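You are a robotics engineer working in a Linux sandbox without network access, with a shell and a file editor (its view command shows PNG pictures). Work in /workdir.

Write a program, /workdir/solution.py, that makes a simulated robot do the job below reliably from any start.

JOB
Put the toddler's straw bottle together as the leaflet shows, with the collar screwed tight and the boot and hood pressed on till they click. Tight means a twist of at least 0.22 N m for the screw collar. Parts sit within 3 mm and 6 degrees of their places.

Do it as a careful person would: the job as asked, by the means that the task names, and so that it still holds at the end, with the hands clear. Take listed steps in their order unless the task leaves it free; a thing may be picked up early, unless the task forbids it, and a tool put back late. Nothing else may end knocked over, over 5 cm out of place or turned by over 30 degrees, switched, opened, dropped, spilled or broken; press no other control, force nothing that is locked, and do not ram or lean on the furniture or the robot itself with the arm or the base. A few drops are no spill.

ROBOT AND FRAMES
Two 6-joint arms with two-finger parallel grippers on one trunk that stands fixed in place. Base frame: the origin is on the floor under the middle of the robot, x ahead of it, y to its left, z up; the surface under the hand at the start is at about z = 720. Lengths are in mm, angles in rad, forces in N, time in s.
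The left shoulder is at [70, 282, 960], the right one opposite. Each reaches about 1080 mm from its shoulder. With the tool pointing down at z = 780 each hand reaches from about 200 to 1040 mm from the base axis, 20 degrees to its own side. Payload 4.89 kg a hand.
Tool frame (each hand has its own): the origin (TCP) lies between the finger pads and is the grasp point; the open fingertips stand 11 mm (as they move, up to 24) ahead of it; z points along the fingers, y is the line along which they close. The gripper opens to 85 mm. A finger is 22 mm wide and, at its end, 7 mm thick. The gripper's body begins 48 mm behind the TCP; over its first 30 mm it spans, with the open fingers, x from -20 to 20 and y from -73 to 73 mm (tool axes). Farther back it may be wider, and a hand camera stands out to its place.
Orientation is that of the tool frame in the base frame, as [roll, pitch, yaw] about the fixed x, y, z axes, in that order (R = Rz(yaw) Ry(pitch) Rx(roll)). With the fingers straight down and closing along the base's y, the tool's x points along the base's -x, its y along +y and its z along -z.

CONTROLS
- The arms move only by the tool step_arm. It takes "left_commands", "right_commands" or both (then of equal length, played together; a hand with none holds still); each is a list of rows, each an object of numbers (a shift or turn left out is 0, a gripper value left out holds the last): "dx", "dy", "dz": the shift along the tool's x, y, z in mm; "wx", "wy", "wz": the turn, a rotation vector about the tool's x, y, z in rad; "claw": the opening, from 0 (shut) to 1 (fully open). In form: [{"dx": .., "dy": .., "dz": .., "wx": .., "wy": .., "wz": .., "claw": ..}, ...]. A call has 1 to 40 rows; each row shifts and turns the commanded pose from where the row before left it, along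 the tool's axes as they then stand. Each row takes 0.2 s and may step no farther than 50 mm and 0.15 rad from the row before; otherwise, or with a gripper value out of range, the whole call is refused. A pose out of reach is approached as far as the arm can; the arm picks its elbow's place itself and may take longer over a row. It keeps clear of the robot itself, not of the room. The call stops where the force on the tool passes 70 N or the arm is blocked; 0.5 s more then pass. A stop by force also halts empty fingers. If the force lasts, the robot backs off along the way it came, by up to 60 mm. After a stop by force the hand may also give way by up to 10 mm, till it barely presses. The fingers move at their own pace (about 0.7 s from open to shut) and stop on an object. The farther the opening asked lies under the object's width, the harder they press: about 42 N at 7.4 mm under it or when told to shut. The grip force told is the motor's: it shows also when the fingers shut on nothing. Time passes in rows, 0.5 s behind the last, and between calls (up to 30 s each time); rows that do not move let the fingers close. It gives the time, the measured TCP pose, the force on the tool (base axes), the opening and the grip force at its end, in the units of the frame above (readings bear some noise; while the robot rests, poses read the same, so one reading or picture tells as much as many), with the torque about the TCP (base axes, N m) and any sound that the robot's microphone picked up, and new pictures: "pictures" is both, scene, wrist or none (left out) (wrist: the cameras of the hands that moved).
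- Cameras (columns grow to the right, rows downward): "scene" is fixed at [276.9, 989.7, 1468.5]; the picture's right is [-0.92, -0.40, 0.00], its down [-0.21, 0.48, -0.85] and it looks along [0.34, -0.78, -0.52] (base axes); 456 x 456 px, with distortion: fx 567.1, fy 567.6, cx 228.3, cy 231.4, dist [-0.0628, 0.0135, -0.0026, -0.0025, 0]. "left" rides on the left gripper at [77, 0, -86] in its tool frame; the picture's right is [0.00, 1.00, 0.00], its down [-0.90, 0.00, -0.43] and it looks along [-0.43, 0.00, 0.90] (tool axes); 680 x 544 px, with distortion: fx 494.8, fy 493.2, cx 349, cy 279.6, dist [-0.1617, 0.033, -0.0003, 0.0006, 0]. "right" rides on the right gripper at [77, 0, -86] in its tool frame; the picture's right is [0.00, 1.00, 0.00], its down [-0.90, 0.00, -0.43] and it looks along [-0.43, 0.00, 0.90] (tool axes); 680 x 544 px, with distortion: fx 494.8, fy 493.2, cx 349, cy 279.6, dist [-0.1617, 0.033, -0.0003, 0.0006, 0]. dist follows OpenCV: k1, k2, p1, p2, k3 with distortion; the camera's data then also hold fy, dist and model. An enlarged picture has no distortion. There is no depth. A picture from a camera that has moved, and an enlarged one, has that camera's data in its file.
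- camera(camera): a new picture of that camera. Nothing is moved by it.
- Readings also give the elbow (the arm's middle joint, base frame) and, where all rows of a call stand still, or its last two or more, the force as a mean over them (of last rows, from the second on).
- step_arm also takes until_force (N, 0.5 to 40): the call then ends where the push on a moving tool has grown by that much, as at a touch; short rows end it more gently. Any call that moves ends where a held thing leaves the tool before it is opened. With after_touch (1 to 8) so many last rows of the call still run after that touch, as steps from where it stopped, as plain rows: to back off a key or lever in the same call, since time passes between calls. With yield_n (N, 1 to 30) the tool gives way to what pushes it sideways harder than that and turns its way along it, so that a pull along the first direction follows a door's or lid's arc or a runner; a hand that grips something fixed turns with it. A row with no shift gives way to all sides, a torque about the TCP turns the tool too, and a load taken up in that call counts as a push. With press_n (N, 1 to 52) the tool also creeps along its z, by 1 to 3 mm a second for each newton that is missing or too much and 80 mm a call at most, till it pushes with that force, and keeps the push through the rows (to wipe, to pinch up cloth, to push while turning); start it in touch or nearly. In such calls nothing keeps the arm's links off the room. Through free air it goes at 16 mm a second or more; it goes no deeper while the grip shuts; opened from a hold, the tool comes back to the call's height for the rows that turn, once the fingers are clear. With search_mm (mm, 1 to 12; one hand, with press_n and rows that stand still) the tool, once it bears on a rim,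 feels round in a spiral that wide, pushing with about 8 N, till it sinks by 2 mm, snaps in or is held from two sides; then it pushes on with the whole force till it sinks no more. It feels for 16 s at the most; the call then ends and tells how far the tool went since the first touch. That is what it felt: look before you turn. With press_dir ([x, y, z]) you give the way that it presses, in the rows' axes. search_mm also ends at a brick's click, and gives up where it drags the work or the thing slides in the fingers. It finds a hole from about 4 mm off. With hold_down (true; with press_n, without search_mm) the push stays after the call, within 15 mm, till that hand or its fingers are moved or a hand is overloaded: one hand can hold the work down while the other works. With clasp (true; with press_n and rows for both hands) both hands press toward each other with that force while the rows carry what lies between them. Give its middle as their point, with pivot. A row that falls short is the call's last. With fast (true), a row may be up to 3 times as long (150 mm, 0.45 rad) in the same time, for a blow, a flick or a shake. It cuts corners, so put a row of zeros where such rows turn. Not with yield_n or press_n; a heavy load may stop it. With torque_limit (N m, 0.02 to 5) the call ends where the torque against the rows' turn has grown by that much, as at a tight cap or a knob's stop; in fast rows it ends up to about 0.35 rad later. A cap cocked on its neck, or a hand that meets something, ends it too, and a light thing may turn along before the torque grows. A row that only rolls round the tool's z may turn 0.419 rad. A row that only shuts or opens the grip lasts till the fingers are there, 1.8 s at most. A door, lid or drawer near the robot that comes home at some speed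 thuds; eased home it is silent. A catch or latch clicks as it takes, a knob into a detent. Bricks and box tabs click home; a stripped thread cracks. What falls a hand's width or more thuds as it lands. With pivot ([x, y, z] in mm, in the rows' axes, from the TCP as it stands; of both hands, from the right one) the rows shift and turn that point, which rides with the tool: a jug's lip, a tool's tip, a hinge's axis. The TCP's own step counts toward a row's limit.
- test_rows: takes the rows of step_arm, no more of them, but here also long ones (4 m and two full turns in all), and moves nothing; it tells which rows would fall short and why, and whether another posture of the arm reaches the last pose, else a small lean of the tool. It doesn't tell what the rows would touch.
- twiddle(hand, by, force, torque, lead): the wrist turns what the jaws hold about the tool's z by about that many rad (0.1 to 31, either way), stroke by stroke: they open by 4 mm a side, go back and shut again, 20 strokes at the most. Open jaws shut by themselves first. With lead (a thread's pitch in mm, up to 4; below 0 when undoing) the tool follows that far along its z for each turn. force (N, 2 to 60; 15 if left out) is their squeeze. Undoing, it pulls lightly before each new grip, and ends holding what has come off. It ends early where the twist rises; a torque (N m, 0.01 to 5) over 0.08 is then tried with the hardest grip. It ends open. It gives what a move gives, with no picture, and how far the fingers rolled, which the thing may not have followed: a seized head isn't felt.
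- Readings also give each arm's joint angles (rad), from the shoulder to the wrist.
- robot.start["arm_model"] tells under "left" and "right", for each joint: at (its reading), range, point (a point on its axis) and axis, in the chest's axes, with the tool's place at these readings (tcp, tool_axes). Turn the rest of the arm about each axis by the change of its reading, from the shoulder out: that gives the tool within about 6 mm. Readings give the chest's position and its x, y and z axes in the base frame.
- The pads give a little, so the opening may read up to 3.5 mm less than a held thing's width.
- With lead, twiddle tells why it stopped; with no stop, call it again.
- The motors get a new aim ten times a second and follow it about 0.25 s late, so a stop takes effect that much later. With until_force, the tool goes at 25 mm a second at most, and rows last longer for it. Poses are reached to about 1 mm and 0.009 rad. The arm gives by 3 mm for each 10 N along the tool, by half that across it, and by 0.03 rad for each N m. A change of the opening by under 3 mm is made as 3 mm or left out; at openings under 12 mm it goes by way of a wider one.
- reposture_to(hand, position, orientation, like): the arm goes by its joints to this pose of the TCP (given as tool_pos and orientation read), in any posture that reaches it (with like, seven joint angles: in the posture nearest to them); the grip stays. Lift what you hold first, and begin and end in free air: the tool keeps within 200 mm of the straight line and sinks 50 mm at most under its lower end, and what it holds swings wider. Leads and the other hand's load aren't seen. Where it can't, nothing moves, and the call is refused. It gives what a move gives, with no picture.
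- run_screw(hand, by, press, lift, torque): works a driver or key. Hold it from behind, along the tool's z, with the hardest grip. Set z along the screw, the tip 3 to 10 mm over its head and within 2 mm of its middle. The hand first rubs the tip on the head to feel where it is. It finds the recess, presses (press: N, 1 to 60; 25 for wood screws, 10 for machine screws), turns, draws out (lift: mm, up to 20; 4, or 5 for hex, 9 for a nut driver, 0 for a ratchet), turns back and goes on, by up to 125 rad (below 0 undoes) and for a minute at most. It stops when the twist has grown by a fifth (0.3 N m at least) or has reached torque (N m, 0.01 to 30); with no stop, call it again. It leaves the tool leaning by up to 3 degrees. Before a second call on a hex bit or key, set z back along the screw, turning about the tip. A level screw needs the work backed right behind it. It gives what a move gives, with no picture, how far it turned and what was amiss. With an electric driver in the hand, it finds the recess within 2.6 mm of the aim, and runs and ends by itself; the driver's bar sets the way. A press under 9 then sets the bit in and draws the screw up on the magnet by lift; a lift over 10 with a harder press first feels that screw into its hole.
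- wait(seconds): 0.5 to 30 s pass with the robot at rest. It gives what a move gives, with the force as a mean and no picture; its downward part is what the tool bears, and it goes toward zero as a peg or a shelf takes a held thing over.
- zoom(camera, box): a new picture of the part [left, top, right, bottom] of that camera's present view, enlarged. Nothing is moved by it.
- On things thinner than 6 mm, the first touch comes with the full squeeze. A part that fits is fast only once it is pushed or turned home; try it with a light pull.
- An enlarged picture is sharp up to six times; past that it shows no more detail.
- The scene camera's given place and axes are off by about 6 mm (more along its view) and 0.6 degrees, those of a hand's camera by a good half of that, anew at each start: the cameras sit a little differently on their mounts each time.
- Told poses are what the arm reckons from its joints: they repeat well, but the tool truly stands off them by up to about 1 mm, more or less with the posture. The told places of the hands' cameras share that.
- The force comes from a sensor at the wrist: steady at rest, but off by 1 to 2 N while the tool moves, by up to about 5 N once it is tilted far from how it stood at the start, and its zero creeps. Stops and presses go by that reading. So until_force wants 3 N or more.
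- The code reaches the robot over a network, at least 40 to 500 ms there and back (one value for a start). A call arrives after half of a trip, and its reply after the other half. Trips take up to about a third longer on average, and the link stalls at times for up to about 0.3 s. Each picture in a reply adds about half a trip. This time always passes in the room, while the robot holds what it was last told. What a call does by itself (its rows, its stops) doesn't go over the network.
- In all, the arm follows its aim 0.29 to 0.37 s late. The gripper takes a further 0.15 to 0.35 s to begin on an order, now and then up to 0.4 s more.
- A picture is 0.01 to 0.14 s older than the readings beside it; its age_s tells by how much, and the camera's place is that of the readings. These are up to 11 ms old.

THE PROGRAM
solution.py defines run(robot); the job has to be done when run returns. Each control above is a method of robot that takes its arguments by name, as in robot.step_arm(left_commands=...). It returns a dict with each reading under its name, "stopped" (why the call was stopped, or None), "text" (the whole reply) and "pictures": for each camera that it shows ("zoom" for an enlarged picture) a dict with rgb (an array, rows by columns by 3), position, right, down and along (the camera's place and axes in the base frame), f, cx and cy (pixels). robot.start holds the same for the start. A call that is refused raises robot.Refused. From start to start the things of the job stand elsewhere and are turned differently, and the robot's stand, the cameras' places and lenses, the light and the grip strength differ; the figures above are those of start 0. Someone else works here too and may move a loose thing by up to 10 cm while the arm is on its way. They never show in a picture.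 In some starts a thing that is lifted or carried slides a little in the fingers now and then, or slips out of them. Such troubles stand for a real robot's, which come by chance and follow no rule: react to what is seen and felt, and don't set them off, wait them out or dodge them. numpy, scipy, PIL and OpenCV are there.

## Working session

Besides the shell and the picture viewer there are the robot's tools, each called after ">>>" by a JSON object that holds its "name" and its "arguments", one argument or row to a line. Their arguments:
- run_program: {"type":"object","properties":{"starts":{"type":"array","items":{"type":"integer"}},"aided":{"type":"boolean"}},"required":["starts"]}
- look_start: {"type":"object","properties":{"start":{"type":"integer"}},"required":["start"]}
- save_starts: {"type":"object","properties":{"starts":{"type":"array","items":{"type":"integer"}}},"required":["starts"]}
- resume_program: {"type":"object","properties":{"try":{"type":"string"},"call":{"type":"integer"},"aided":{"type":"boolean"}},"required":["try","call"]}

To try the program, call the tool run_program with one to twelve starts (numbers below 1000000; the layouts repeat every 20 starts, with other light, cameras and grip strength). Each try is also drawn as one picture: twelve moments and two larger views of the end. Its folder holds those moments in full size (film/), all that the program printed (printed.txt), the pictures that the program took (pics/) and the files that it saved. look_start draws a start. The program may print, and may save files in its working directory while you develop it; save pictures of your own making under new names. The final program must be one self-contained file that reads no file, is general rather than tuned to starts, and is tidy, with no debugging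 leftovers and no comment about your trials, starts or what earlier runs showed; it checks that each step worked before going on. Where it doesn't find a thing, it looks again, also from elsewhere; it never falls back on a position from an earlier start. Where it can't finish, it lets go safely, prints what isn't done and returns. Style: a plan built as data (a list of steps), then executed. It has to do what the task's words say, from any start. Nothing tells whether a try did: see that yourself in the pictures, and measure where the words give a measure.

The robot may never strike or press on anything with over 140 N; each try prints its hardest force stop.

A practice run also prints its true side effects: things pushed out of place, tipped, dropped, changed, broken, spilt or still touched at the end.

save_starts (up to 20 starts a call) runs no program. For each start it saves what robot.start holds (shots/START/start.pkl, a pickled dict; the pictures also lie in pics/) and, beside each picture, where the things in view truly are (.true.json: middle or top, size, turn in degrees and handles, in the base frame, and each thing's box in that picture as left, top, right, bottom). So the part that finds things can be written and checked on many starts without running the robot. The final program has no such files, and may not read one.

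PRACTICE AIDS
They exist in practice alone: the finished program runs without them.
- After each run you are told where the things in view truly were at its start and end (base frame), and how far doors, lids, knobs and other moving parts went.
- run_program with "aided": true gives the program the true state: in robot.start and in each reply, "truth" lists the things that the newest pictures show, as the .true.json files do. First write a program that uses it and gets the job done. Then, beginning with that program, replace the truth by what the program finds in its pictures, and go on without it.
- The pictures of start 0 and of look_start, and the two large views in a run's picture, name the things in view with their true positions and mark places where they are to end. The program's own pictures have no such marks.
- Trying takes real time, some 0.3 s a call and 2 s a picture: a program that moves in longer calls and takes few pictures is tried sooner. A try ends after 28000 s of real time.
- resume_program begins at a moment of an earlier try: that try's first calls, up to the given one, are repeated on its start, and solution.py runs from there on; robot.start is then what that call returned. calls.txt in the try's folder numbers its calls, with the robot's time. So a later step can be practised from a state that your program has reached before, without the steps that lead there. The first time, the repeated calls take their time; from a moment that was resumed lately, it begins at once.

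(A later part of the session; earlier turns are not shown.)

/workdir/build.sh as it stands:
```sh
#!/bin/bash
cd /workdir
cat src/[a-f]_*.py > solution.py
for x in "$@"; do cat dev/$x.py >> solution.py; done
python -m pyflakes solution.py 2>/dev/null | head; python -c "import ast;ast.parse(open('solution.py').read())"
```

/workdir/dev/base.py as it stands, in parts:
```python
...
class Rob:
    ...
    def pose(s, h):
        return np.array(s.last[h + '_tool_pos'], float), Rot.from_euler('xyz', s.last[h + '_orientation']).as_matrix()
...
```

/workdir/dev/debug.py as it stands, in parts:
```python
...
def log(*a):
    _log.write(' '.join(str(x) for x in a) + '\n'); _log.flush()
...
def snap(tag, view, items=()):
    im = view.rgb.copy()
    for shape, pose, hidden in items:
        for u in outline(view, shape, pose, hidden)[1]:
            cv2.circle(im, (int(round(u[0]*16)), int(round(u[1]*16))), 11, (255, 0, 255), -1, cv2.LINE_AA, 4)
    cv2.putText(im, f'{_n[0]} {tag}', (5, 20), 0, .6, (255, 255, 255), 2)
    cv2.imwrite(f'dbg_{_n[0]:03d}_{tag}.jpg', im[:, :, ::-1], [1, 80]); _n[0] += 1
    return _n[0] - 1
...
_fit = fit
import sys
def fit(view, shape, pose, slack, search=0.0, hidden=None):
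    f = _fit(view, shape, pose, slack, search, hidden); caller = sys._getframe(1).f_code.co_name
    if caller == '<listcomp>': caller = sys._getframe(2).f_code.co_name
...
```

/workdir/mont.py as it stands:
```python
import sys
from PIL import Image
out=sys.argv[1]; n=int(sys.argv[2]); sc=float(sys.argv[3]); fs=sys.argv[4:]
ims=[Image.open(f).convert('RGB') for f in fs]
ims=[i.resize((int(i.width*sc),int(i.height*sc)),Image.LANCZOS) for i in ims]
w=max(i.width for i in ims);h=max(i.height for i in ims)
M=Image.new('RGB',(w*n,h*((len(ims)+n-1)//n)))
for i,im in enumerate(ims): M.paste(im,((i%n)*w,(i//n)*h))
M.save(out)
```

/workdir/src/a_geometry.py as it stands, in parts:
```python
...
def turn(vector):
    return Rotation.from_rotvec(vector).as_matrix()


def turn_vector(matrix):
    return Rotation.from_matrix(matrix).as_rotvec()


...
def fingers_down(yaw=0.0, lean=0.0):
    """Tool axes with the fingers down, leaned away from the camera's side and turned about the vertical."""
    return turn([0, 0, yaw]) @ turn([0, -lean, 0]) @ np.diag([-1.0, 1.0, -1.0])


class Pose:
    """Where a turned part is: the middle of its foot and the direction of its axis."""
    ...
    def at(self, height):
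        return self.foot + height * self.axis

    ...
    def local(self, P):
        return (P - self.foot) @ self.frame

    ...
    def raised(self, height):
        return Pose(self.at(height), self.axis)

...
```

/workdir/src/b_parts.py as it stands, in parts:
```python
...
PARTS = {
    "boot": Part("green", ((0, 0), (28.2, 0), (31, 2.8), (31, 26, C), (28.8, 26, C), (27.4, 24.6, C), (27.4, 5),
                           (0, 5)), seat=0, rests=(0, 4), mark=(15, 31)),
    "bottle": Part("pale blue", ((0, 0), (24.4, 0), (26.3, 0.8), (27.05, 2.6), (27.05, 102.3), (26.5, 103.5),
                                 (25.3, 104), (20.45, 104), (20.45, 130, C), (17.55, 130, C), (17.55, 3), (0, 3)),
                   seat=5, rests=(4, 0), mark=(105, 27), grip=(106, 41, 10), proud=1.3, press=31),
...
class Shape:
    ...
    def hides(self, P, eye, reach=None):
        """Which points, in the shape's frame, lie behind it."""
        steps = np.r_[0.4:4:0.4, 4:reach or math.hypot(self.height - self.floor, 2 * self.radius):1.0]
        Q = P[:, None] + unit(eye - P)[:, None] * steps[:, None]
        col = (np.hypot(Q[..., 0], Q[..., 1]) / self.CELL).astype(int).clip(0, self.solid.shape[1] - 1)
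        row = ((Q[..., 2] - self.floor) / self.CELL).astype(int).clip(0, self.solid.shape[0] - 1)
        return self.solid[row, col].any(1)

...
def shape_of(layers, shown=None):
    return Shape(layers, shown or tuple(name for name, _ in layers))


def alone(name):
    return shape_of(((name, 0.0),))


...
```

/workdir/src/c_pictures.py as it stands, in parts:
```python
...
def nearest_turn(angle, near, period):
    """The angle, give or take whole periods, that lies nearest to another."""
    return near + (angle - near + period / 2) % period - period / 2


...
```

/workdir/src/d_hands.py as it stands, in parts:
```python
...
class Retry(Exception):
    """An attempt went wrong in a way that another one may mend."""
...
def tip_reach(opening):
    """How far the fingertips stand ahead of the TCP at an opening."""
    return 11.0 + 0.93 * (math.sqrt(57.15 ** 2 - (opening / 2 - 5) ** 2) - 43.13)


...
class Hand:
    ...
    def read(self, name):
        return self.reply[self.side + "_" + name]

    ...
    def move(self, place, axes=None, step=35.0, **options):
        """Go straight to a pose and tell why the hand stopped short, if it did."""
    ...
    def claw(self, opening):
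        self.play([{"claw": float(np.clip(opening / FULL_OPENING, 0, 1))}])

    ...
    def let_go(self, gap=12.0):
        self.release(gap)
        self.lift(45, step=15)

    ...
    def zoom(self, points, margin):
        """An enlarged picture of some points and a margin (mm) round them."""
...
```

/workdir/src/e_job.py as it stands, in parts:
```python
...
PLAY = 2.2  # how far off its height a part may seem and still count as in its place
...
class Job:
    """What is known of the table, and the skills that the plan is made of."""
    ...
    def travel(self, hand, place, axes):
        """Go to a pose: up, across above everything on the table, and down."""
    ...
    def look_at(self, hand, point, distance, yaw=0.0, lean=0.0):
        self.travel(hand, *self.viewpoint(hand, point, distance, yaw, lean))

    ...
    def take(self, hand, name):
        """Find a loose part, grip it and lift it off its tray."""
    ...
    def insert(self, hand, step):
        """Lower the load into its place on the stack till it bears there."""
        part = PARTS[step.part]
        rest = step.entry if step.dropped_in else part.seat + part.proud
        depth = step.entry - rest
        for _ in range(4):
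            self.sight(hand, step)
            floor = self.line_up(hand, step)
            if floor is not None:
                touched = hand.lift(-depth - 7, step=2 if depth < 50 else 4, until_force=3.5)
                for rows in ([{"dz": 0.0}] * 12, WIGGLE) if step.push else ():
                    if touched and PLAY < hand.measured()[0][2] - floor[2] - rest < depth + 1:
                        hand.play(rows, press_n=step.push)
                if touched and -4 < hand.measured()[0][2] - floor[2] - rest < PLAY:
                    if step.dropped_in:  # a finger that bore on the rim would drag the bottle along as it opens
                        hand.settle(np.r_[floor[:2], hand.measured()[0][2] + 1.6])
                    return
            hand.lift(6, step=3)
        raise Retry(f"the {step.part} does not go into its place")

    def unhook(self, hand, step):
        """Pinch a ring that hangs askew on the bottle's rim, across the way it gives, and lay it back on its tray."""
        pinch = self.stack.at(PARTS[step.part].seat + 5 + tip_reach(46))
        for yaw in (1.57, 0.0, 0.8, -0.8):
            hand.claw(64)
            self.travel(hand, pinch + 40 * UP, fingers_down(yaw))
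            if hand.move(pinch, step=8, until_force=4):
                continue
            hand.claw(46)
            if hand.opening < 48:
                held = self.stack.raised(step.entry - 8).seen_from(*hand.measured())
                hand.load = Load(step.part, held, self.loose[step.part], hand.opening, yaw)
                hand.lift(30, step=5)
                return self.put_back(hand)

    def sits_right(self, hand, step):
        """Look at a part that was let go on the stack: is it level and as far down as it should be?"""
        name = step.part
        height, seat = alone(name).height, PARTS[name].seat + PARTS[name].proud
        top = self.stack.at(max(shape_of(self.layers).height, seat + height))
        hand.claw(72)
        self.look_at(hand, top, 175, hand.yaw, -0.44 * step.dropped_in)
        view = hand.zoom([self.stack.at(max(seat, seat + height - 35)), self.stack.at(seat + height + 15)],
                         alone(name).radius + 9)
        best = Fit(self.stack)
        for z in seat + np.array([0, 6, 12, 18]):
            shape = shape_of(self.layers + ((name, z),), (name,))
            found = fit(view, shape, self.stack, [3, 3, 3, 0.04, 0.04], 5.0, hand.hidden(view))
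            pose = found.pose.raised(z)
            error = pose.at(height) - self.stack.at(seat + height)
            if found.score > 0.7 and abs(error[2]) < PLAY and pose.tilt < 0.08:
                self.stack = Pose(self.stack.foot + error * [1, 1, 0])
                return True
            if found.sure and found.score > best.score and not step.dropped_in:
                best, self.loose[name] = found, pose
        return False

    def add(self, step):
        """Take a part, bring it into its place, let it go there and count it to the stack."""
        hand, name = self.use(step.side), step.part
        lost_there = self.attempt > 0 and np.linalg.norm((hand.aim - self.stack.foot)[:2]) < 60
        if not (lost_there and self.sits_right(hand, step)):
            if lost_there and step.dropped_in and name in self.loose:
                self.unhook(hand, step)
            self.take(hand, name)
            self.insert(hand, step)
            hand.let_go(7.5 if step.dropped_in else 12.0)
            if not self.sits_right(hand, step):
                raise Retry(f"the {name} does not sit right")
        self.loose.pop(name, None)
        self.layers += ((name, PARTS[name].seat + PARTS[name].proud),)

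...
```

```bash
cd /workdir; r=$(ls -d runs/* | tail -1); sed -e 's/ o\[[^]]*\]//' $r/log.txt | cut -c1-140 | grep -v "w62\|w72"; python mont.py /tmp/m.png 4 0.55 $r/dbg_*
```

```text
  c175 t260.3 l n1  p[650.1, 68.2, 858.2] F[0.7, 1.1, -0.6] Mz0.01 w49.3  
  c177 t262.3 l n3  p[650.2, 68.1, 864.4] F[0.1, 1.4, -0.7] Mz0.0 w49.3  
  c179 t264.4 l n4  p[650.0, 67.9, 878.3] F[0.7, 0.5, -1.7] Mz0.0 w47.2  
  c181 t266.8 l n5 {'until_force': 3} p[650.5, 68.2, 861.1] F[0.3, 1.3, -0.3] Mz0.02 w47.2 stopped in row 5 (left hand): the force on the to
  c190 t278.8 l n1  p[656.2, 66.1, 864.8] F[1.6, 1.1, 0.6] Mz0.08 w49.7  
  c192 t280.8 l n3  p[656.3, 66.2, 871.2] F[1.7, 1.3, -0.6] Mz0.09 w49.7  
  c194 t282.8 l n4  p[656.5, 66.3, 884.9] F[1.1, 0.6, -0.1] Mz0.05 w47.2 stopped in row 4 (left hand): the held thing left the tool; the com
  c196 t285.3 l n5 {'until_force': 3} p[656.7, 66.4, 867.3] F[0.6, 1.0, 0.9] Mz0.07 w47.2 stopped in row 5 (left hand): the force on the too
  c205 t299.3 l n1  p[649.0, 67.3, 860.4] F[0.3, 1.2, -0.4] Mz0.02 w49.3  
  c207 t301.2 l n3  p[649.3, 67.4, 866.7] F[-0.2, 1.3, -0.2] Mz0.0 w49.3  
  c209 t303.4 l n4  p[649.1, 67.0, 880.7] F[-0.4, 1.1, -1.3] Mz-0.01 w49.3  
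  c211 t305.7 l n5 {'until_force': 3} p[649.2, 67.3, 860.5] F[-0.1, 0.9, -0.5] Mz0.0 w49.3  
```

View /tmp/m.png

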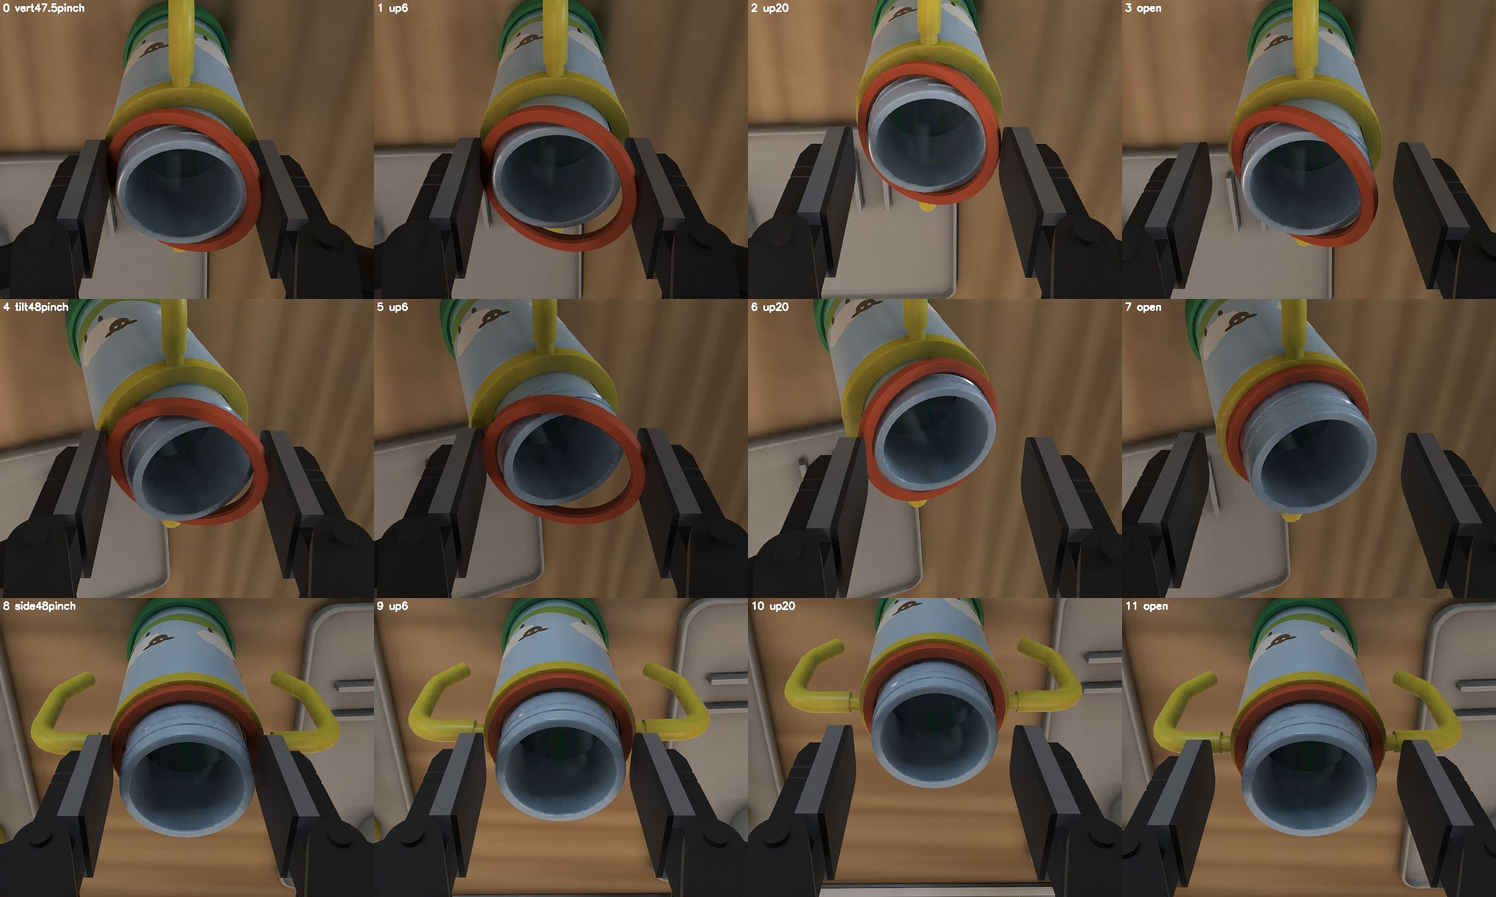

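```bash
cd /workdir; python - <<'EOF'
p='src/e_job.py'; s=open(p).read()
a=s.index('    def unhook('); b=s.index('    def sits_right(')
s=s[:a]+'''    def unhook(self, hand, step):
        """If a ring hangs askew on the bottle's neck, pinch it, roll it level about its high side and let it drop."""
        shape, neck, stack = alone(step.part), shape_of(self.layers), self.stack
        self.look_at(hand, stack.at(step.entry), 175, hand.yaw, -0.2)
        view = hand.zoom(stack.at(step.entry - 7), shape.radius + 12)
        guesses = [Pose(stack.at(step.entry - drop), [tilt * math.cos(a), tilt * math.sin(a), 1])
                   for drop, tilt in ((0, 0.1), (7, 0.3), (9, 0.45), (14, 0.2)) for a in np.arange(8) * math.pi / 4]
        found = max((fit(view, shape, guess, [2, 2, 3, 0.1, 0.1], 3.0,
                         lambda P, eye: neck.hides(stack.local(P), stack.local(eye))) for guess in guesses),
                    key=lambda found: found.score)
        if not found.sure:
            return False
        ring, reach = found.pose, tip_reach(2 * shape.radius) - 3
        level = fingers_down(nearest_turn(math.atan2(ring.axis[1], ring.axis[0]) + math.pi / 2, 0.0, math.pi))
        high = ring.foot[2] - stack.foot[2] + shape.radius * math.sin(ring.tilt)
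        hand.claw(2 * shape.radius + 10)
        self.travel(hand, ring.at(reach + 35), ring.frame @ level)
        if not hand.move(ring.at(reach), step=6, until_force=4):
            hand.claw(2 * shape.radius - 3.5)
            hand.move(stack.at(high + reach), level, step=2)
        hand.let_go()
        return True

'''+s[b:]
s=s.replace('''        if not (lost_there and self.sits_right(hand, step)):
            if lost_there and step.dropped_in and name in self.loose:
                self.unhook(hand, step)
            self.take(hand, name)
            self.insert(hand, step)
            hand.let_go(7.5 if step.dropped_in else 12.0)
''','''        if not (lost_there and self.sits_right(hand, step)):
            if not (lost_there and step.dropped_in and self.unhook(hand, step)):
                self.take(hand, name)
                self.insert(hand, step)
                hand.let_go(7.5 if step.dropped_in else 12.0)
''')
open(p,'w').write(s)
EOF
cat > dev/x2.py <<'EOF'

_fit2 = fit
_best = []
def fit(view, shape, pose, slack, search=0.0, hidden=None):
    caller = sys._getframe(1).f_code.co_name
    if caller == '<genexpr>' and sys._getframe(2).f_code.co_name == 'unhook':
        f = _fit(view, shape, pose, slack, search, hidden); _best.append((f.score, f, view, hidden))
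        if len(_best) == 32:
            _best.sort(key=lambda e: -e[0]); sc, b, v, h = _best[0]
            log('  hook', snap('hook', v, [(shape, b.pose, h)]), b.pose.foot, b.pose.axis, [round(e[0], 2) for e in _best[:8]]); _best.clear()
        return f
    f = _fit(view, shape, pose, slack, search, hidden)
    if caller in ('measure', 'sits_right'):
        log('  ', caller, snap('see', view, [(shape, f.pose, hidden)]), f.pose.foot, f.pose.axis, round(f.support, 2), round(f.fill, 2))
    return f
Job.clear_away = lambda self: None
EOF
./build.sh debug resume x2
```

```text
(no output)
```

>>> {"name": "resume_program", "arguments": {
  "try": "027_start58",
  "call": 167
}}

```text
start 58: the program ran to its end; ended at 283 s after 25 calls; force stops 0; side effects: none; picture: runs/041_start58/film.png
truly, at the start (base frame, mm): bottle boot middle [649.0, 68.0, 733.0], turned -148.0 degrees; handle ring middle [813.0, 237.0, 760.0], turned -88.0 degrees; neck ring middle [689.0, 197.0, 734.0], turned 2.0 degrees; straw disc middle [654.0, -94.0, 736.0], turned 0.0 degrees; valve straw middle [815.0, -182.0, 795.0], turned 0.0 degrees; drinking spout middle [655.0, -184.0, 745.0], turned 0.0 degrees; toddler bottle middle [686.0, 292.0, 789.0], turned -88.0 degrees; screw collar middle [734.0, -93.0, 740.0], turned 0.0 degrees; spout hood middle [816.0, -97.0, 745.0], turned 0.0 degrees; lid parts tray middle [735.0, -138.0, 742.0], turned -90.0 degrees; straw bottle tray middle [748.0, 245.0, 756.0], turned -88.0 degrees
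truly, at the end (base frame, mm): bottle boot middle [649.0, 68.0, 733.0], turned -148.0 degrees; handle ring middle [649.0, 68.0, 803.0], turned -90.0 degrees; neck ring middle [650.0, 68.0, 837.0], turned 3.0 degrees; straw disc middle [654.0, -94.0, 736.0], turned 0.0 degrees; valve straw middle [815.0, -182.0, 795.0], turned 0.0 degrees; drinking spout middle [655.0, -184.0, 745.0], turned 0.0 degrees; toddler bottle middle [649.0, 68.0, 790.0], turned -88.0 degrees; screw collar middle [734.0, -93.0, 740.0], turned 0.0 degrees; spout hood middle [816.0, -97.0, 745.0], turned 0.0 degrees; straw bottle tray middle [748.0, 245.0, 756.0], turned -88.0 degrees; lid parts tray middle [735.0, -138.0, 742.0], turned -90.0 degrees; straw bottle leaflet middle [1004.0, 50.0, 853.0], turned -89.0 degrees
c192 The bottle is put together.
```

```bash
cd /workdir; r=$(ls -d runs/* | tail -1); sed -e 's/ o\[[^]]*\]//' $r/log.txt | cut -c1-140 | grep -v "w72" | head -50; python mkresume.py 027_start48 135 8 166 9; ./build.sh debug resume x2
```

```text
== put the neck ring on (call 169)
   sits_right 0 [648.92  65.5  719.5 ] [0. 0. 1.] 0.62 0.75
   sits_right 1 [648.99  67.51 723.14] [-0.  0.  1.] 0.62 0.97
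   sits_right 2 [649.58  63.94 720.23] [-0.    0.03  1.  ] 0.59 0.95
   sits_right 3 [649.04  67.72 719.94] [ 0.02 -0.    1.  ] 0.47 0.6
  hook 4 [649.21  67.83 847.92] [ 0.33 -0.07  0.94] [np.float64(0.98), np.float64(0.97), np.float64(0.97), np.float64(0.77), np.float64(0.76
  c179 t260.4 l n1  p[649.2, 52.1, 926.1] F[0.0, 0.1, -0.5] Mz0.01 w61.2  
  c180 t261.5 l n1  p[649.3, 52.0, 930.8] F[-0.1, 0.0, -1.1] Mz0.0 w61.2  
  c181 t266.7 l n21  p[666.2, 64.1, 930.3] F[0.8, 0.9, 0.0] Mz0.08 w61.2  
  c182 t267.8 l n1  p[666.1, 63.9, 897.5] F[1.1, 1.2, -1.2] Mz0.09 w61.2  
  c183 t270.0 l n6 {'until_force': 4} p[654.7, 66.6, 864.8] F[1.1, 0.7, -0.6] Mz0.06 w61.2  
  c184 t271.5 l n1  p[654.9, 66.5, 865.1] F[1.7, 0.7, 0.3] Mz0.07 w49.3  
  c185 t273.6 l n6  p[649.7, 68.0, 875.0] F[0.1, 1.3, -1.1] Mz0.01 w49.0 stopped in row 6 (left hand): the held thing left the tool; the com
  c186 t275.2 l n1  p[649.8, 67.9, 875.0] F[-0.2, 1.4, -1.1] Mz0.0 w61.6  
  c187 t276.9 l n4  p[649.4, 67.7, 920.0] F[-0.5, 1.2, -1.2] Mz0.0 w61.6  
   sits_right 5 [649.85  67.79 720.53] [-0. -0.  1.] 1.0 0.95
!! The bottle is put together.
cpu 2.836272139
(('boot', 0.0), ('bottle', 5), ('handles', 109.0)) 8
```

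>>> {"name": "resume_program", "arguments": {
  "try": "027_start48",
  "call": 166
}}

```text
start 48: the program ran to its end; ended at 304 s after 27 calls; force stops 0; side effects: none; picture: runs/042_start48/film.png
truly, at the start (base frame, mm): bottle boot middle [740.0, -37.0, 733.0], turned 74.0 degrees; handle ring middle [800.0, 179.0, 760.0], turned -85.0 degrees; neck ring middle [679.0, 134.0, 734.0], turned 5.0 degrees; straw disc middle [644.0, -153.0, 736.0], turned 0.0 degrees; valve straw middle [803.0, -245.0, 795.0], turned 0.0 degrees; drinking spout middle [644.0, -243.0, 745.0], turned 0.0 degrees; toddler bottle middle [671.0, 228.0, 789.0], turned -85.0 degrees; screw collar middle [724.0, -154.0, 740.0], turned 0.0 degrees; spout hood middle [806.0, -160.0, 745.0], turned 0.0 degrees; straw bottle tray middle [735.0, 183.0, 756.0], turned -85.0 degrees; lid parts tray middle [724.0, -199.0, 742.0], turned -90.0 degrees
truly, at the end (base frame, mm): bottle boot middle [740.0, -36.0, 733.0], turned 74.0 degrees; handle ring middle [740.0, -37.0, 803.0], turned -86.0 degrees; neck ring middle [741.0, -36.0, 849.0], turned -3.0 degrees; straw disc middle [644.0, -153.0, 736.0], turned 0.0 degrees; valve straw middle [803.0, -245.0, 795.0], turned 0.0 degrees; drinking spout middle [644.0, -243.0, 745.0], turned 0.0 degrees; toddler bottle middle [740.0, -36.0, 790.0], turned -85.0 degrees; screw collar middle [724.0, -154.0, 740.0], turned 0.0 degrees; spout hood middle [806.0, -160.0, 745.0], turned 0.0 degrees; lid parts tray middle [724.0, -199.0, 742.0], turned -90.0 degrees; straw bottle leaflet middle [988.0, 35.0, 853.0], turned -92.0 degrees; straw bottle tray middle [735.0, 183.0, 756.0], turned -85.0 degrees
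c178 Trouble with the step 'put the neck ring on': the left hand does not reach its place.
c188 Trouble with the step 'put the neck ring on': the left hand does not reach its place.
c193 The bottle is put together.
```

```bash
cd /workdir; r=$(ls -d runs/* | tail -1); sed -e 's/ o\[[^]]*\]//' $r/log.txt | cut -c1-140 | grep -v "w72" | head -50
```

```text
== put the neck ring on (call 168)
   sits_right 0 [738.52 -37.21 719.04] [-0.  0.  1.] 0.71 0.39
   sits_right 1 [739.55 -36.69 717.84] [0.01 0.01 1.  ] 0.64 0.98
   sits_right 2 [737.91 -36.42 719.12] [0.01 0.   1.  ] 0.7 0.83
   sits_right 3 [744.54 -33.58 720.46] [-0.02 -0.02  1.  ] 0.6 0.59
  hook 4 [740.45 -36.25 848.38] [0.35 0.09 0.93] [np.float64(1.0), np.float64(1.0), np.float64(0.99), np.float64(0.86), np.float64(0.84), np
  c178 t281.9 l n1  p[741.0, -52.0, 925.3] F[0.9, -1.2, 0.0] Mz0.02 w61.4  
!! Trouble with the step 'put the neck ring on': the left hand does not reach its place.
  c179 t283.8 l n4  p[740.8, -51.8, 985.0] F[0.3, -0.5, -0.6] Mz-0.03 w61.4  
   sits_right 5 [738.42 -36.95 718.81] [-0.  0.  1.] 0.72 0.45
   sits_right 6 [739.82 -36.79 718.06] [0.01 0.01 1.  ] 0.55 0.98
   sits_right 7 [738.19 -36.27 718.78] [0.01 0.   1.  ] 0.68 0.83
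   sits_right 8 [743.85 -33.79 720.48] [-0.01 -0.01  1.  ] 0.63 0.59
  hook 9 [740.51 -36.21 848.2 ] [0.35 0.09 0.93] [np.float64(0.98), np.float64(0.98), np.float64(0.98), np.float64(0.85), np.float64(0.84), 
  c188 t297.4 l n1  p[740.3, -52.1, 925.2] F[0.0, 0.4, -0.4] Mz0.0 w61.4  
!! Trouble with the step 'put the neck ring on': the left hand does not reach its place.
  c189 t299.2 l n4  p[740.9, -51.9, 985.5] F[-0.3, -1.4, -1.0] Mz-0.04 w61.4  
   sits_right 10 [738.43 -36.91 718.71] [-0. -0.  1.] 0.77 0.39
!! The bottle is put together.
cpu 5.350372678
```

```bash
cd /workdir; python - <<'EOF'
p='src/e_job.py'; s=open(p).read()
a=s.index('    def unhook('); b=s.index('    def sits_right(')
s=s[:a]+'''    def check_drop(self, hand, step):
        """Look at a ring that was let drop round the neck, and free it if it hangs askew."""
        shape, neck, stack = alone(step.part), shape_of(self.layers), self.stack
        hand.claw(2 * shape.radius + 10)
        self.look_at(hand, stack.at(step.entry), 175, hand.yaw, -0.25)
        view = hand.zoom(stack.at(step.entry - 7), shape.radius + 12)
        guesses = [stack.raised(PARTS[step.part].seat)]
        guesses += [Pose(stack.at(step.entry - drop), [tilt * math.cos(a), tilt * math.sin(a), 1])
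                    for drop, tilt in ((0, 0.1), (7, 0.33), (13, 0.2)) for a in np.arange(8) * math.pi / 4]
        seated, *askew = [fit(view, shape, guess, [2, 2, 3, 0.1, 0.1], 3.0,
                              lambda P, eye: neck.hides(stack.local(P), stack.local(eye))) for guess in guesses]
        found = max(askew, key=lambda found: found.score)
        if found.score > max(seated.score + 0.05, 0.8) and found.pose.foot[2] > guesses[0].foot[2] + PLAY:
            self.unhook(hand, shape, found.pose)
            raise Retry(f"the {step.part} hung on the neck")

    def unhook(self, hand, shape, ring):
        """Pinch a ring along its slope, roll it level about its high side and let it drop again."""
        slope, rise = math.atan2(ring.axis[1], ring.axis[0]), shape.radius * math.sin(ring.tilt)
        axes = turn(turn_vector(ring.frame) / 2) @ fingers_down(nearest_turn(slope + math.pi / 2, 0.0, math.pi))
        offset = (3 + rise / 2 - tip_reach(2 * shape.radius)) * axes[:, 2]
        self.travel(hand, ring.foot + offset - 35 * axes[:, 2], axes)
        if not hand.move(ring.foot + offset, step=6, until_force=4):
            hand.claw(2 * shape.radius - 3.5)
            level = self.stack.at(ring.foot[2] + rise - self.stack.foot[2])
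            hand.move(level + ring.frame.T @ offset, ring.frame.T @ axes, step=2)
        hand.let_go()

'''+s[b:]
s=s.replace('''            if not (lost_there and step.dropped_in and self.unhook(hand, step)):
                self.take(hand, name)
                self.insert(hand, step)
                hand.let_go(7.5 if step.dropped_in else 12.0)
''','''            self.take(hand, name)
            self.insert(hand, step)
            hand.let_go(7.5 if step.dropped_in else 12.0)
''')
s=s.replace('''        top = self.stack.at(max(shape_of(self.layers).height, seat + height))
        hand.claw(72)
        self.look_at(hand, top, 175, hand.yaw, -0.44 * step.dropped_in)
''','''        if step.dropped_in:
            self.check_drop(hand, step)
        hand.claw(72)
        self.look_at(hand, self.stack.at(max(shape_of(self.layers).height, seat + height)), 175, hand.yaw)
''')
open(p,'w').write(s)
p='dev/debug.py'; s=open(p).read()
s=s.replace('''    if caller in ('measure', 'sits_right'):
''','''    if caller == 'check_drop':
        _drops.append(f)
        if len(_drops) == 25:
            b = max(_drops[1:], key=lambda f: f.score); k = snap('drop', view, [(shape, b.pose, hidden)])
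            log(f'  #{k} drop seated {_drops[0].score:.2f} {_drops[0].pose.foot} askew {b.score:.2f} {b.pose.foot} {b.pose.axis}'); _drops.clear()
    if caller in ('measure', 'sits_right'):
''').replace("import sys\n","import sys\n_drops = []\n")
open(p,'w').write(s)
EOF
cat > dev/x2.py <<'EOF'

Job.clear_away = lambda self: None
EOF
./build.sh debug resume x2
```

```text
(no output)
```

>>> {"name": "resume_program", "arguments": {
  "try": "027_start48",
  "call": 166
}}

```text
start 48: the program ran to its end; ended at 304 s after 25 calls; force stops 0; side effects: none; picture: runs/043_start48/film.png
truly, at the start (base frame, mm): bottle boot middle [740.0, -37.0, 733.0], turned 74.0 degrees; handle ring middle [800.0, 179.0, 760.0], turned -85.0 degrees; neck ring middle [679.0, 134.0, 734.0], turned 5.0 degrees; straw disc middle [644.0, -153.0, 736.0], turned 0.0 degrees; valve straw middle [803.0, -245.0, 795.0], turned 0.0 degrees; drinking spout middle [644.0, -243.0, 745.0], turned 0.0 degrees; toddler bottle middle [671.0, 228.0, 789.0], turned -85.0 degrees; screw collar middle [724.0, -154.0, 740.0], turned 0.0 degrees; spout hood middle [806.0, -160.0, 745.0], turned 0.0 degrees; straw bottle tray middle [735.0, 183.0, 756.0], turned -85.0 degrees; lid parts tray middle [724.0, -199.0, 742.0], turned -90.0 degrees
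truly, at the end (base frame, mm): bottle boot middle [740.0, -36.0, 733.0], turned 74.0 degrees; handle ring middle [740.0, -37.0, 803.0], turned -86.0 degrees; neck ring middle [741.0, -36.0, 837.0], turned -2.0 degrees; straw disc middle [644.0, -153.0, 736.0], turned 0.0 degrees; valve straw middle [803.0, -245.0, 795.0], turned 0.0 degrees; drinking spout middle [644.0, -243.0, 745.0], turned 0.0 degrees; toddler bottle middle [740.0, -36.0, 790.0], turned -85.0 degrees; screw collar middle [724.0, -154.0, 740.0], turned 0.0 degrees; spout hood middle [806.0, -160.0, 745.0], turned 0.0 degrees; lid parts tray middle [724.0, -199.0, 742.0], turned -90.0 degrees; straw bottle leaflet middle [988.0, 35.0, 853.0], turned -92.0 degrees; straw bottle tray middle [735.0, 183.0, 756.0], turned -85.0 degrees
c181 Trouble with the step 'put the neck ring on': the ring hung on the neck.
c191 The bottle is put together.
```

```bash
cd /workdir; r=$(ls -d runs/* | tail -1); sed -e 's/ o\[[^]]*\]//' $r/log.txt | cut -c1-140 | grep -v "w72\|w61" | head -40; python mkresume.py 027_start44 135 8 167 9; ./build.sh debug resume x2
```

```text
== put the neck ring on (call 168)
  #0 drop seated 0.76 [741.08 -36.21 835.82] askew 0.98 [740.74 -36.12 848.23] [0.35 0.09 0.93]
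  c178 t283.8 l n1  p[742.6, -35.7, 861.4] F[0.8, 0.1, 0.2] Mz-0.01 w49.2  
  c179 t286.0 l n6  p[738.1, -36.4, 870.4] F[-0.4, -0.6, -0.2] Mz0.0 w48.8  
!! Trouble with the step 'put the neck ring on': the ring hung on the neck.
  #1 drop seated 0.98 [740.84 -36.03 836.69] askew 0.90 [741.05 -35.16 841.31] [0.15 0.11 0.98]
  #2 c191 insp ring [741.03 -35.44 720.77] dtop [0.01 0.22 0.35] ax [-1.91 -4.34] sup 0.96 fill 0.93
!! The bottle is put together.
cpu 3.81468751
(('boot', 0.0), ('bottle', 5), ('handles', 109.0)) 8
```

>>> {"name": "resume_program", "arguments": {
  "try": "027_start44",
  "call": 167
}}

```text
start 44: the program ran to its end; ended at 280 s after 58 calls; force stops 0; side effects: none; picture: runs/044_start44/film.png
truly, at the start (base frame, mm): bottle boot middle [613.0, 139.0, 733.0], turned -169.0 degrees; handle ring middle [765.0, 297.0, 760.0], turned -92.0 degrees; neck ring middle [639.0, 266.0, 734.0], turned -2.0 degrees; straw disc middle [615.0, -68.0, 736.0], turned 0.0 degrees; valve straw middle [775.0, -159.0, 795.0], turned 0.0 degrees; drinking spout middle [615.0, -158.0, 745.0], turned 0.0 degrees; toddler bottle middle [642.0, 361.0, 789.0], turned -92.0 degrees; screw collar middle [695.0, -68.0, 740.0], turned 0.0 degrees; spout hood middle [777.0, -74.0, 745.0], turned 0.0 degrees; straw bottle tray middle [700.0, 309.0, 756.0], turned -92.0 degrees; lid parts tray middle [695.0, -113.0, 742.0], turned -90.0 degrees
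truly, at the end (base frame, mm): bottle boot middle [613.0, 139.0, 733.0], turned -169.0 degrees; handle ring middle [613.0, 139.0, 803.0], turned -93.0 degrees; neck ring middle [615.0, 139.0, 851.0], turned -4.0 degrees; straw disc middle [615.0, -68.0, 736.0], turned 0.0 degrees; valve straw middle [775.0, -159.0, 795.0], turned 0.0 degrees; drinking spout middle [615.0, -158.0, 745.0], turned 0.0 degrees; toddler bottle middle [613.0, 139.0, 790.0], turned -91.0 degrees; screw collar middle [695.0, -68.0, 740.0], turned 0.0 degrees; spout hood middle [777.0, -74.0, 745.0], turned 0.0 degrees; lid parts tray middle [695.0, -113.0, 742.0], turned -90.0 degrees; straw bottle leaflet middle [951.0, 67.0, 853.0], turned -88.0 degrees
c182 Trouble with the step 'put the neck ring on': the ring hung on the neck.
c225 Stopped: the ring is nowhere to be seen. Not done: put the neck ring on.
```

```bash
cd /workdir; r=$(ls -d runs/* | tail -1); sed -e 's/ o\[[^]]*\]//' $r/log.txt | cut -c1-140 | grep -v "w72\|w61" | head -40; python mkresume.py 027_start59 135 8 166 9; ./build.sh debug resume x2
```

```text
== put the neck ring on (call 169)
  #0 drop seated 0.70 [612.4  138.12 837.86] askew 0.99 [612.64 137.62 847.11] [-0.2   0.16  0.97]
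  c179 t219.9 l n1  p[611.1, 139.3, 861.5] F[1.1, -0.1, 0.3] Mz0.0 w50.4  
  c180 t221.3 l n4  p[613.9, 137.2, 868.4] F[-0.4, -0.3, -0.4] Mz-0.03 w50.4  
  c181 t222.6 l n1  p[614.0, 137.3, 868.4] F[-0.8, -0.5, -0.5] Mz-0.04 w62.4  
  c182 t224.0 l n4  p[613.6, 137.5, 913.0] F[-0.6, -0.3, -1.1] Mz-0.02 w62.4  
!! Trouble with the step 'put the neck ring on': the ring hung on the neck.
  c183 t225.7 l n5  p[613.4, 137.1, 973.7] F[-0.4, 0.0, -0.7] Mz-0.01 w62.4  
  c184 t226.5 l n1  p[613.3, 137.1, 973.4] F[-0.4, 0.0, -0.8] Mz-0.01 w62.4  
  c185 t227.8 l n3  p[624.0, 153.2, 930.9] F[-0.3, -0.3, 0.3] Mz0.0 w62.4  
  c186 t228.6 l n1  p[624.2, 153.2, 925.3] F[-0.4, -0.6, -0.2] Mz0.0 w62.4  
  #1 drop seated 0.58 [613.23 137.65 836.89] askew 0.69 [610.93 136.82 845.14] [0.05 0.12 0.99]
  #2 c192 insp ring [611.66 144.91 720.49] dtop [ 1.26  5.27 -0.11] ax [ 14.76 -13.95] sup 0.52 fill 0.18
  #3 c192 insp ring [610.74 135.75 718.81] dtop [-0.45 -1.93 -1.78] ax [7.76 2.39] sup 0.59 fill 0.28
  #4 c192 insp ring [608.02 134.82 719.1 ] dtop [-2.55 -3.11 -1.49] ax [12.09  0.41] sup 0.56 fill 0.17
  #5 c192 insp ring [618.02 142.39 718.76] dtop [-0.23  0.43 -2.01] ax [-44.41 -29.04] sup 0.56 fill 0.24
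  #6 c197 meas ring [630.27 273.17 731.  ] dtop [-7.37  7.06 -1.04] ax [ 1.63 -6.91] sup 0.16 fill 0.00
  #7 c211 meas ring [660.7  125.42 732.15] dtop [4.03 3.21 0.14] ax [-19.74 -10.09] sup 0.38 fill 0.29
  #8 c212 meas ring [663.15 124.81 724.44] dtop [2.99 3.53 0.44] ax [-11.98  -6.18] sup 0.38 fill 0.28
  #9 c213 meas ring [664.4  120.93 718.61] dtop [ 2.39  0.09 -1.39] ax [26.42 -7.37] sup 0.47 fill 0.29
!! Stopped: the ring is nowhere to be seen. Not done: put the neck ring on.
cpu 8.102422815999999
(('boot', 0.0), ('bottle', 5), ('handles', 109.0)) 8
```

>>> {"name": "resume_program", "arguments": {
  "try": "027_start59",
  "call": 166
}}

```text
start 59: the program ran to its end; ended at 265 s after 25 calls; force stops 0; side effects: none; picture: runs/045_start59/film.png
truly, at the start (base frame, mm): bottle boot middle [607.0, 87.0, 733.0], turned 34.0 degrees; handle ring middle [770.0, 279.0, 760.0], turned -83.0 degrees; neck ring middle [651.0, 228.0, 734.0], turned 7.0 degrees; straw disc middle [612.0, -63.0, 736.0], turned 3.0 degrees; valve straw middle [777.0, -145.0, 795.0], turned 3.0 degrees; drinking spout middle [617.0, -153.0, 745.0], turned 3.0 degrees; toddler bottle middle [638.0, 323.0, 789.0], turned -83.0 degrees; screw collar middle [692.0, -59.0, 740.0], turned 3.0 degrees; spout hood middle [774.0, -60.0, 745.0], turned 3.0 degrees; lid parts tray middle [694.0, -104.0, 742.0], turned -87.0 degrees; straw bottle tray middle [704.0, 281.0, 756.0], turned -83.0 degrees
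truly, at the end (base frame, mm): bottle boot middle [607.0, 87.0, 733.0], turned 34.0 degrees; handle ring middle [608.0, 87.0, 803.0], turned -80.0 degrees; neck ring middle [607.0, 87.0, 837.0], turned 2.0 degrees; straw disc middle [612.0, -63.0, 736.0], turned 3.0 degrees; valve straw middle [777.0, -145.0, 795.0], turned 3.0 degrees; drinking spout middle [617.0, -153.0, 745.0], turned 3.0 degrees; toddler bottle middle [607.0, 87.0, 790.0], turned -82.0 degrees; screw collar middle [692.0, -59.0, 740.0], turned 3.0 degrees; spout hood middle [774.0, -60.0, 745.0], turned 3.0 degrees; lid parts tray middle [694.0, -104.0, 742.0], turned -87.0 degrees; straw bottle tray middle [704.0, 281.0, 756.0], turned -83.0 degrees; straw bottle leaflet middle [960.0, 100.0, 853.0], turned -90.0 degrees
c181 Trouble with the step 'put the neck ring on': the ring hung on the neck.
c191 The bottle is put together.
```

```bash
cd /workdir; r=$(ls -d runs/* | tail -1); sed -e 's/ o\[[^]]*\]//' $r/log.txt | cut -c1-140 | grep -v "w72\|w61" | head -40
```

```text
== put the neck ring on (call 168)
  #0 drop seated 0.71 [609.51  85.79 837.39] askew 0.97 [608.14  86.26 849.84] [ 0.3  -0.12  0.95]
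  c178 t248.5 l n1  p[611.0, 85.9, 863.7] F[0.6, 0.1, 0.3] Mz0.02 w50.8  
  c179 t250.3 l n5  p[605.7, 88.4, 871.1] F[-0.5, -0.4, -0.2] Mz0.02 w49.3  
!! Trouble with the step 'put the neck ring on': the ring hung on the neck.
  #1 drop seated 0.89 [606.95  88.07 837.15] askew 0.95 [606.79  88.   838.91] [0.14 0.09 0.99]
  #2 c191 insp ring [607.41  87.62 722.41] dtop [-0.31  0.51  0.26] ax [-4.16  0.47] sup 0.79 fill 0.89
!! The bottle is put together.
cpu 3.832978548
```

```bash
cd /workdir; r=runs/044_start44; python mont.py /tmp/m.png 3 0.7 $r/dbg_000* $r/dbg_001* $r/dbg_002*
```

```text
(no output)
```

View /tmp/m.png

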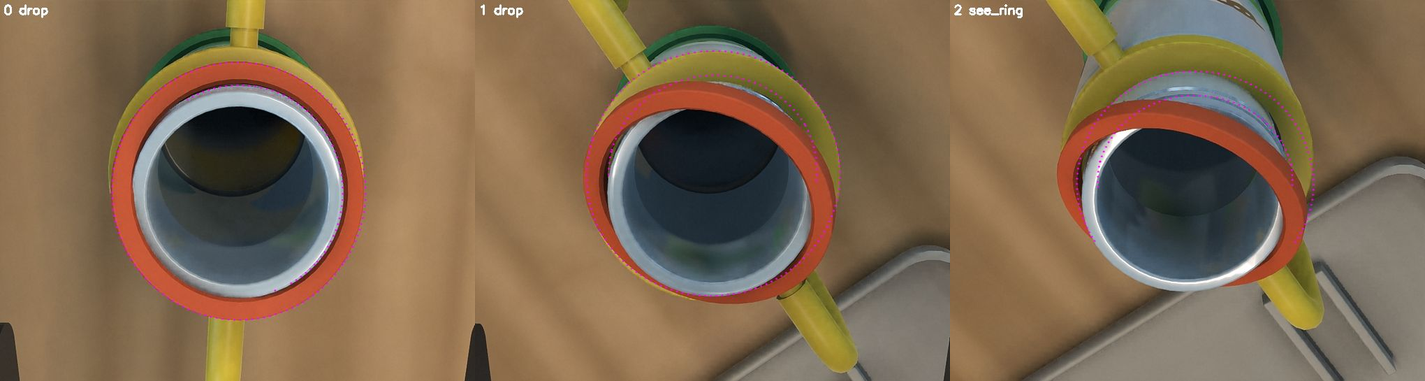

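```bash
cd /workdir; python - <<'EOF'
p='src/e_job.py'; s=open(p).read()
s=s.replace("for drop, tilt in ((0, 0.1), (7, 0.33), (13, 0.2)) for a in np.arange(8) * math.pi / 4]","for drop, tilt in ((0, 0.1), (7, 0.3), (7, 0.47), (13, 0.2)) for a in np.arange(12) * math.pi / 6]")
s=s.replace("if found.score > max(seated.score + 0.05, 0.8) and found.pose.foot[2] > guesses[0].foot[2] + PLAY:","if found.sure and found.score > seated.score + 0.05 and found.pose.foot[2] > guesses[0].foot[2] + 4:")
open(p,'w').write(s)
p='dev/debug.py'; s=open(p).read()
s=s.replace("len(_drops) == 25","len(_drops) == 49")
open(p,'w').write(s)
EOF
python mkresume.py 027_start44 135 8 167 9; ./build.sh debug resume x2
```

```text
(('boot', 0.0), ('bottle', 5), ('handles', 109.0)) 8
```

>>> {"name": "resume_program", "arguments": {
  "try": "027_start44",
  "call": 167
}}

```text
start 44: the program ran to its end; ended at 259 s after 38 calls; force stops 0; side effects: none; picture: runs/046_start44/film.png
truly, at the start (base frame, mm): bottle boot middle [613.0, 139.0, 733.0], turned -169.0 degrees; handle ring middle [765.0, 297.0, 760.0], turned -92.0 degrees; neck ring middle [639.0, 266.0, 734.0], turned -2.0 degrees; straw disc middle [615.0, -68.0, 736.0], turned 0.0 degrees; valve straw middle [775.0, -159.0, 795.0], turned 0.0 degrees; drinking spout middle [615.0, -158.0, 745.0], turned 0.0 degrees; toddler bottle middle [642.0, 361.0, 789.0], turned -92.0 degrees; screw collar middle [695.0, -68.0, 740.0], turned 0.0 degrees; spout hood middle [777.0, -74.0, 745.0], turned 0.0 degrees; straw bottle tray middle [700.0, 309.0, 756.0], turned -92.0 degrees; lid parts tray middle [695.0, -113.0, 742.0], turned -90.0 degrees
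truly, at the end (base frame, mm): bottle boot middle [613.0, 139.0, 733.0], turned -168.0 degrees; handle ring middle [613.0, 139.0, 803.0], turned -93.0 degrees; neck ring middle [613.0, 138.0, 837.0], turned 0.0 degrees; straw disc middle [615.0, -68.0, 736.0], turned 0.0 degrees; valve straw middle [775.0, -159.0, 795.0], turned 0.0 degrees; drinking spout middle [615.0, -158.0, 745.0], turned 0.0 degrees; toddler bottle middle [613.0, 139.0, 790.0], turned -91.0 degrees; screw collar middle [695.0, -68.0, 740.0], turned 0.0 degrees; spout hood middle [777.0, -74.0, 745.0], turned 0.0 degrees; straw bottle tray middle [700.0, 309.0, 756.0], turned -92.0 degrees; lid parts tray middle [695.0, -113.0, 742.0], turned -90.0 degrees; straw bottle leaflet middle [951.0, 67.0, 853.0], turned -88.0 degrees
c182 Trouble with the step 'put the neck ring on': the ring hung on the neck.
c195 Trouble with the step 'put the neck ring on': the ring hung on the neck.
c205 The bottle is put together.
```

```bash
cd /workdir; r=$(ls -d runs/* | tail -1); sed -e 's/ o\[[^]]*\]//' $r/log.txt | cut -c1-140 | grep -v "w7[12]\|w6[12]" | head -40
```

```text
== put the neck ring on (call 169)
  #0 drop seated 0.70 [612.4  138.12 837.86] askew 0.99 [612.65 137.61 847.1 ] [-0.2   0.16  0.97]
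  c179 t221.7 l n1  p[611.2, 139.2, 861.5] F[0.4, 0.6, 0.3] Mz0.01 w50.4  
  c180 t223.1 l n4  p[613.5, 137.4, 868.0] F[-0.3, -0.1, -0.7] Mz-0.02 w50.4  
!! Trouble with the step 'put the neck ring on': the ring hung on the neck.
  #1 drop seated 0.58 [614.71 138.42 834.77] askew 0.98 [612.2  138.56 848.07] [0.17 0.25 0.95]
  c192 t242.6 l n1  p[613.4, 140.6, 862.0] F[0.3, -0.6, -0.1] Mz0.0 w50.9  
  c193 t244.2 l n5  p[611.4, 136.4, 869.4] F[0.1, 0.6, -0.9] Mz-0.01 w48.7  
!! Trouble with the step 'put the neck ring on': the ring hung on the neck.
  #2 drop seated 0.98 [612.39 137.86 836.19] askew 0.98 [612.32 137.89 836.68] [0.1  0.   0.99]
  #3 c205 insp ring [611.3  138.78 720.97] dtop [-0.02  0.    0.38] ax [ 7.   -6.67] sup 0.95 fill 0.94
!! The bottle is put together.
cpu 11.204875707
```

```bash
cd /workdir; ./build.sh debug; cp -r src /tmp/src_v2
```

```text
(no output)
```

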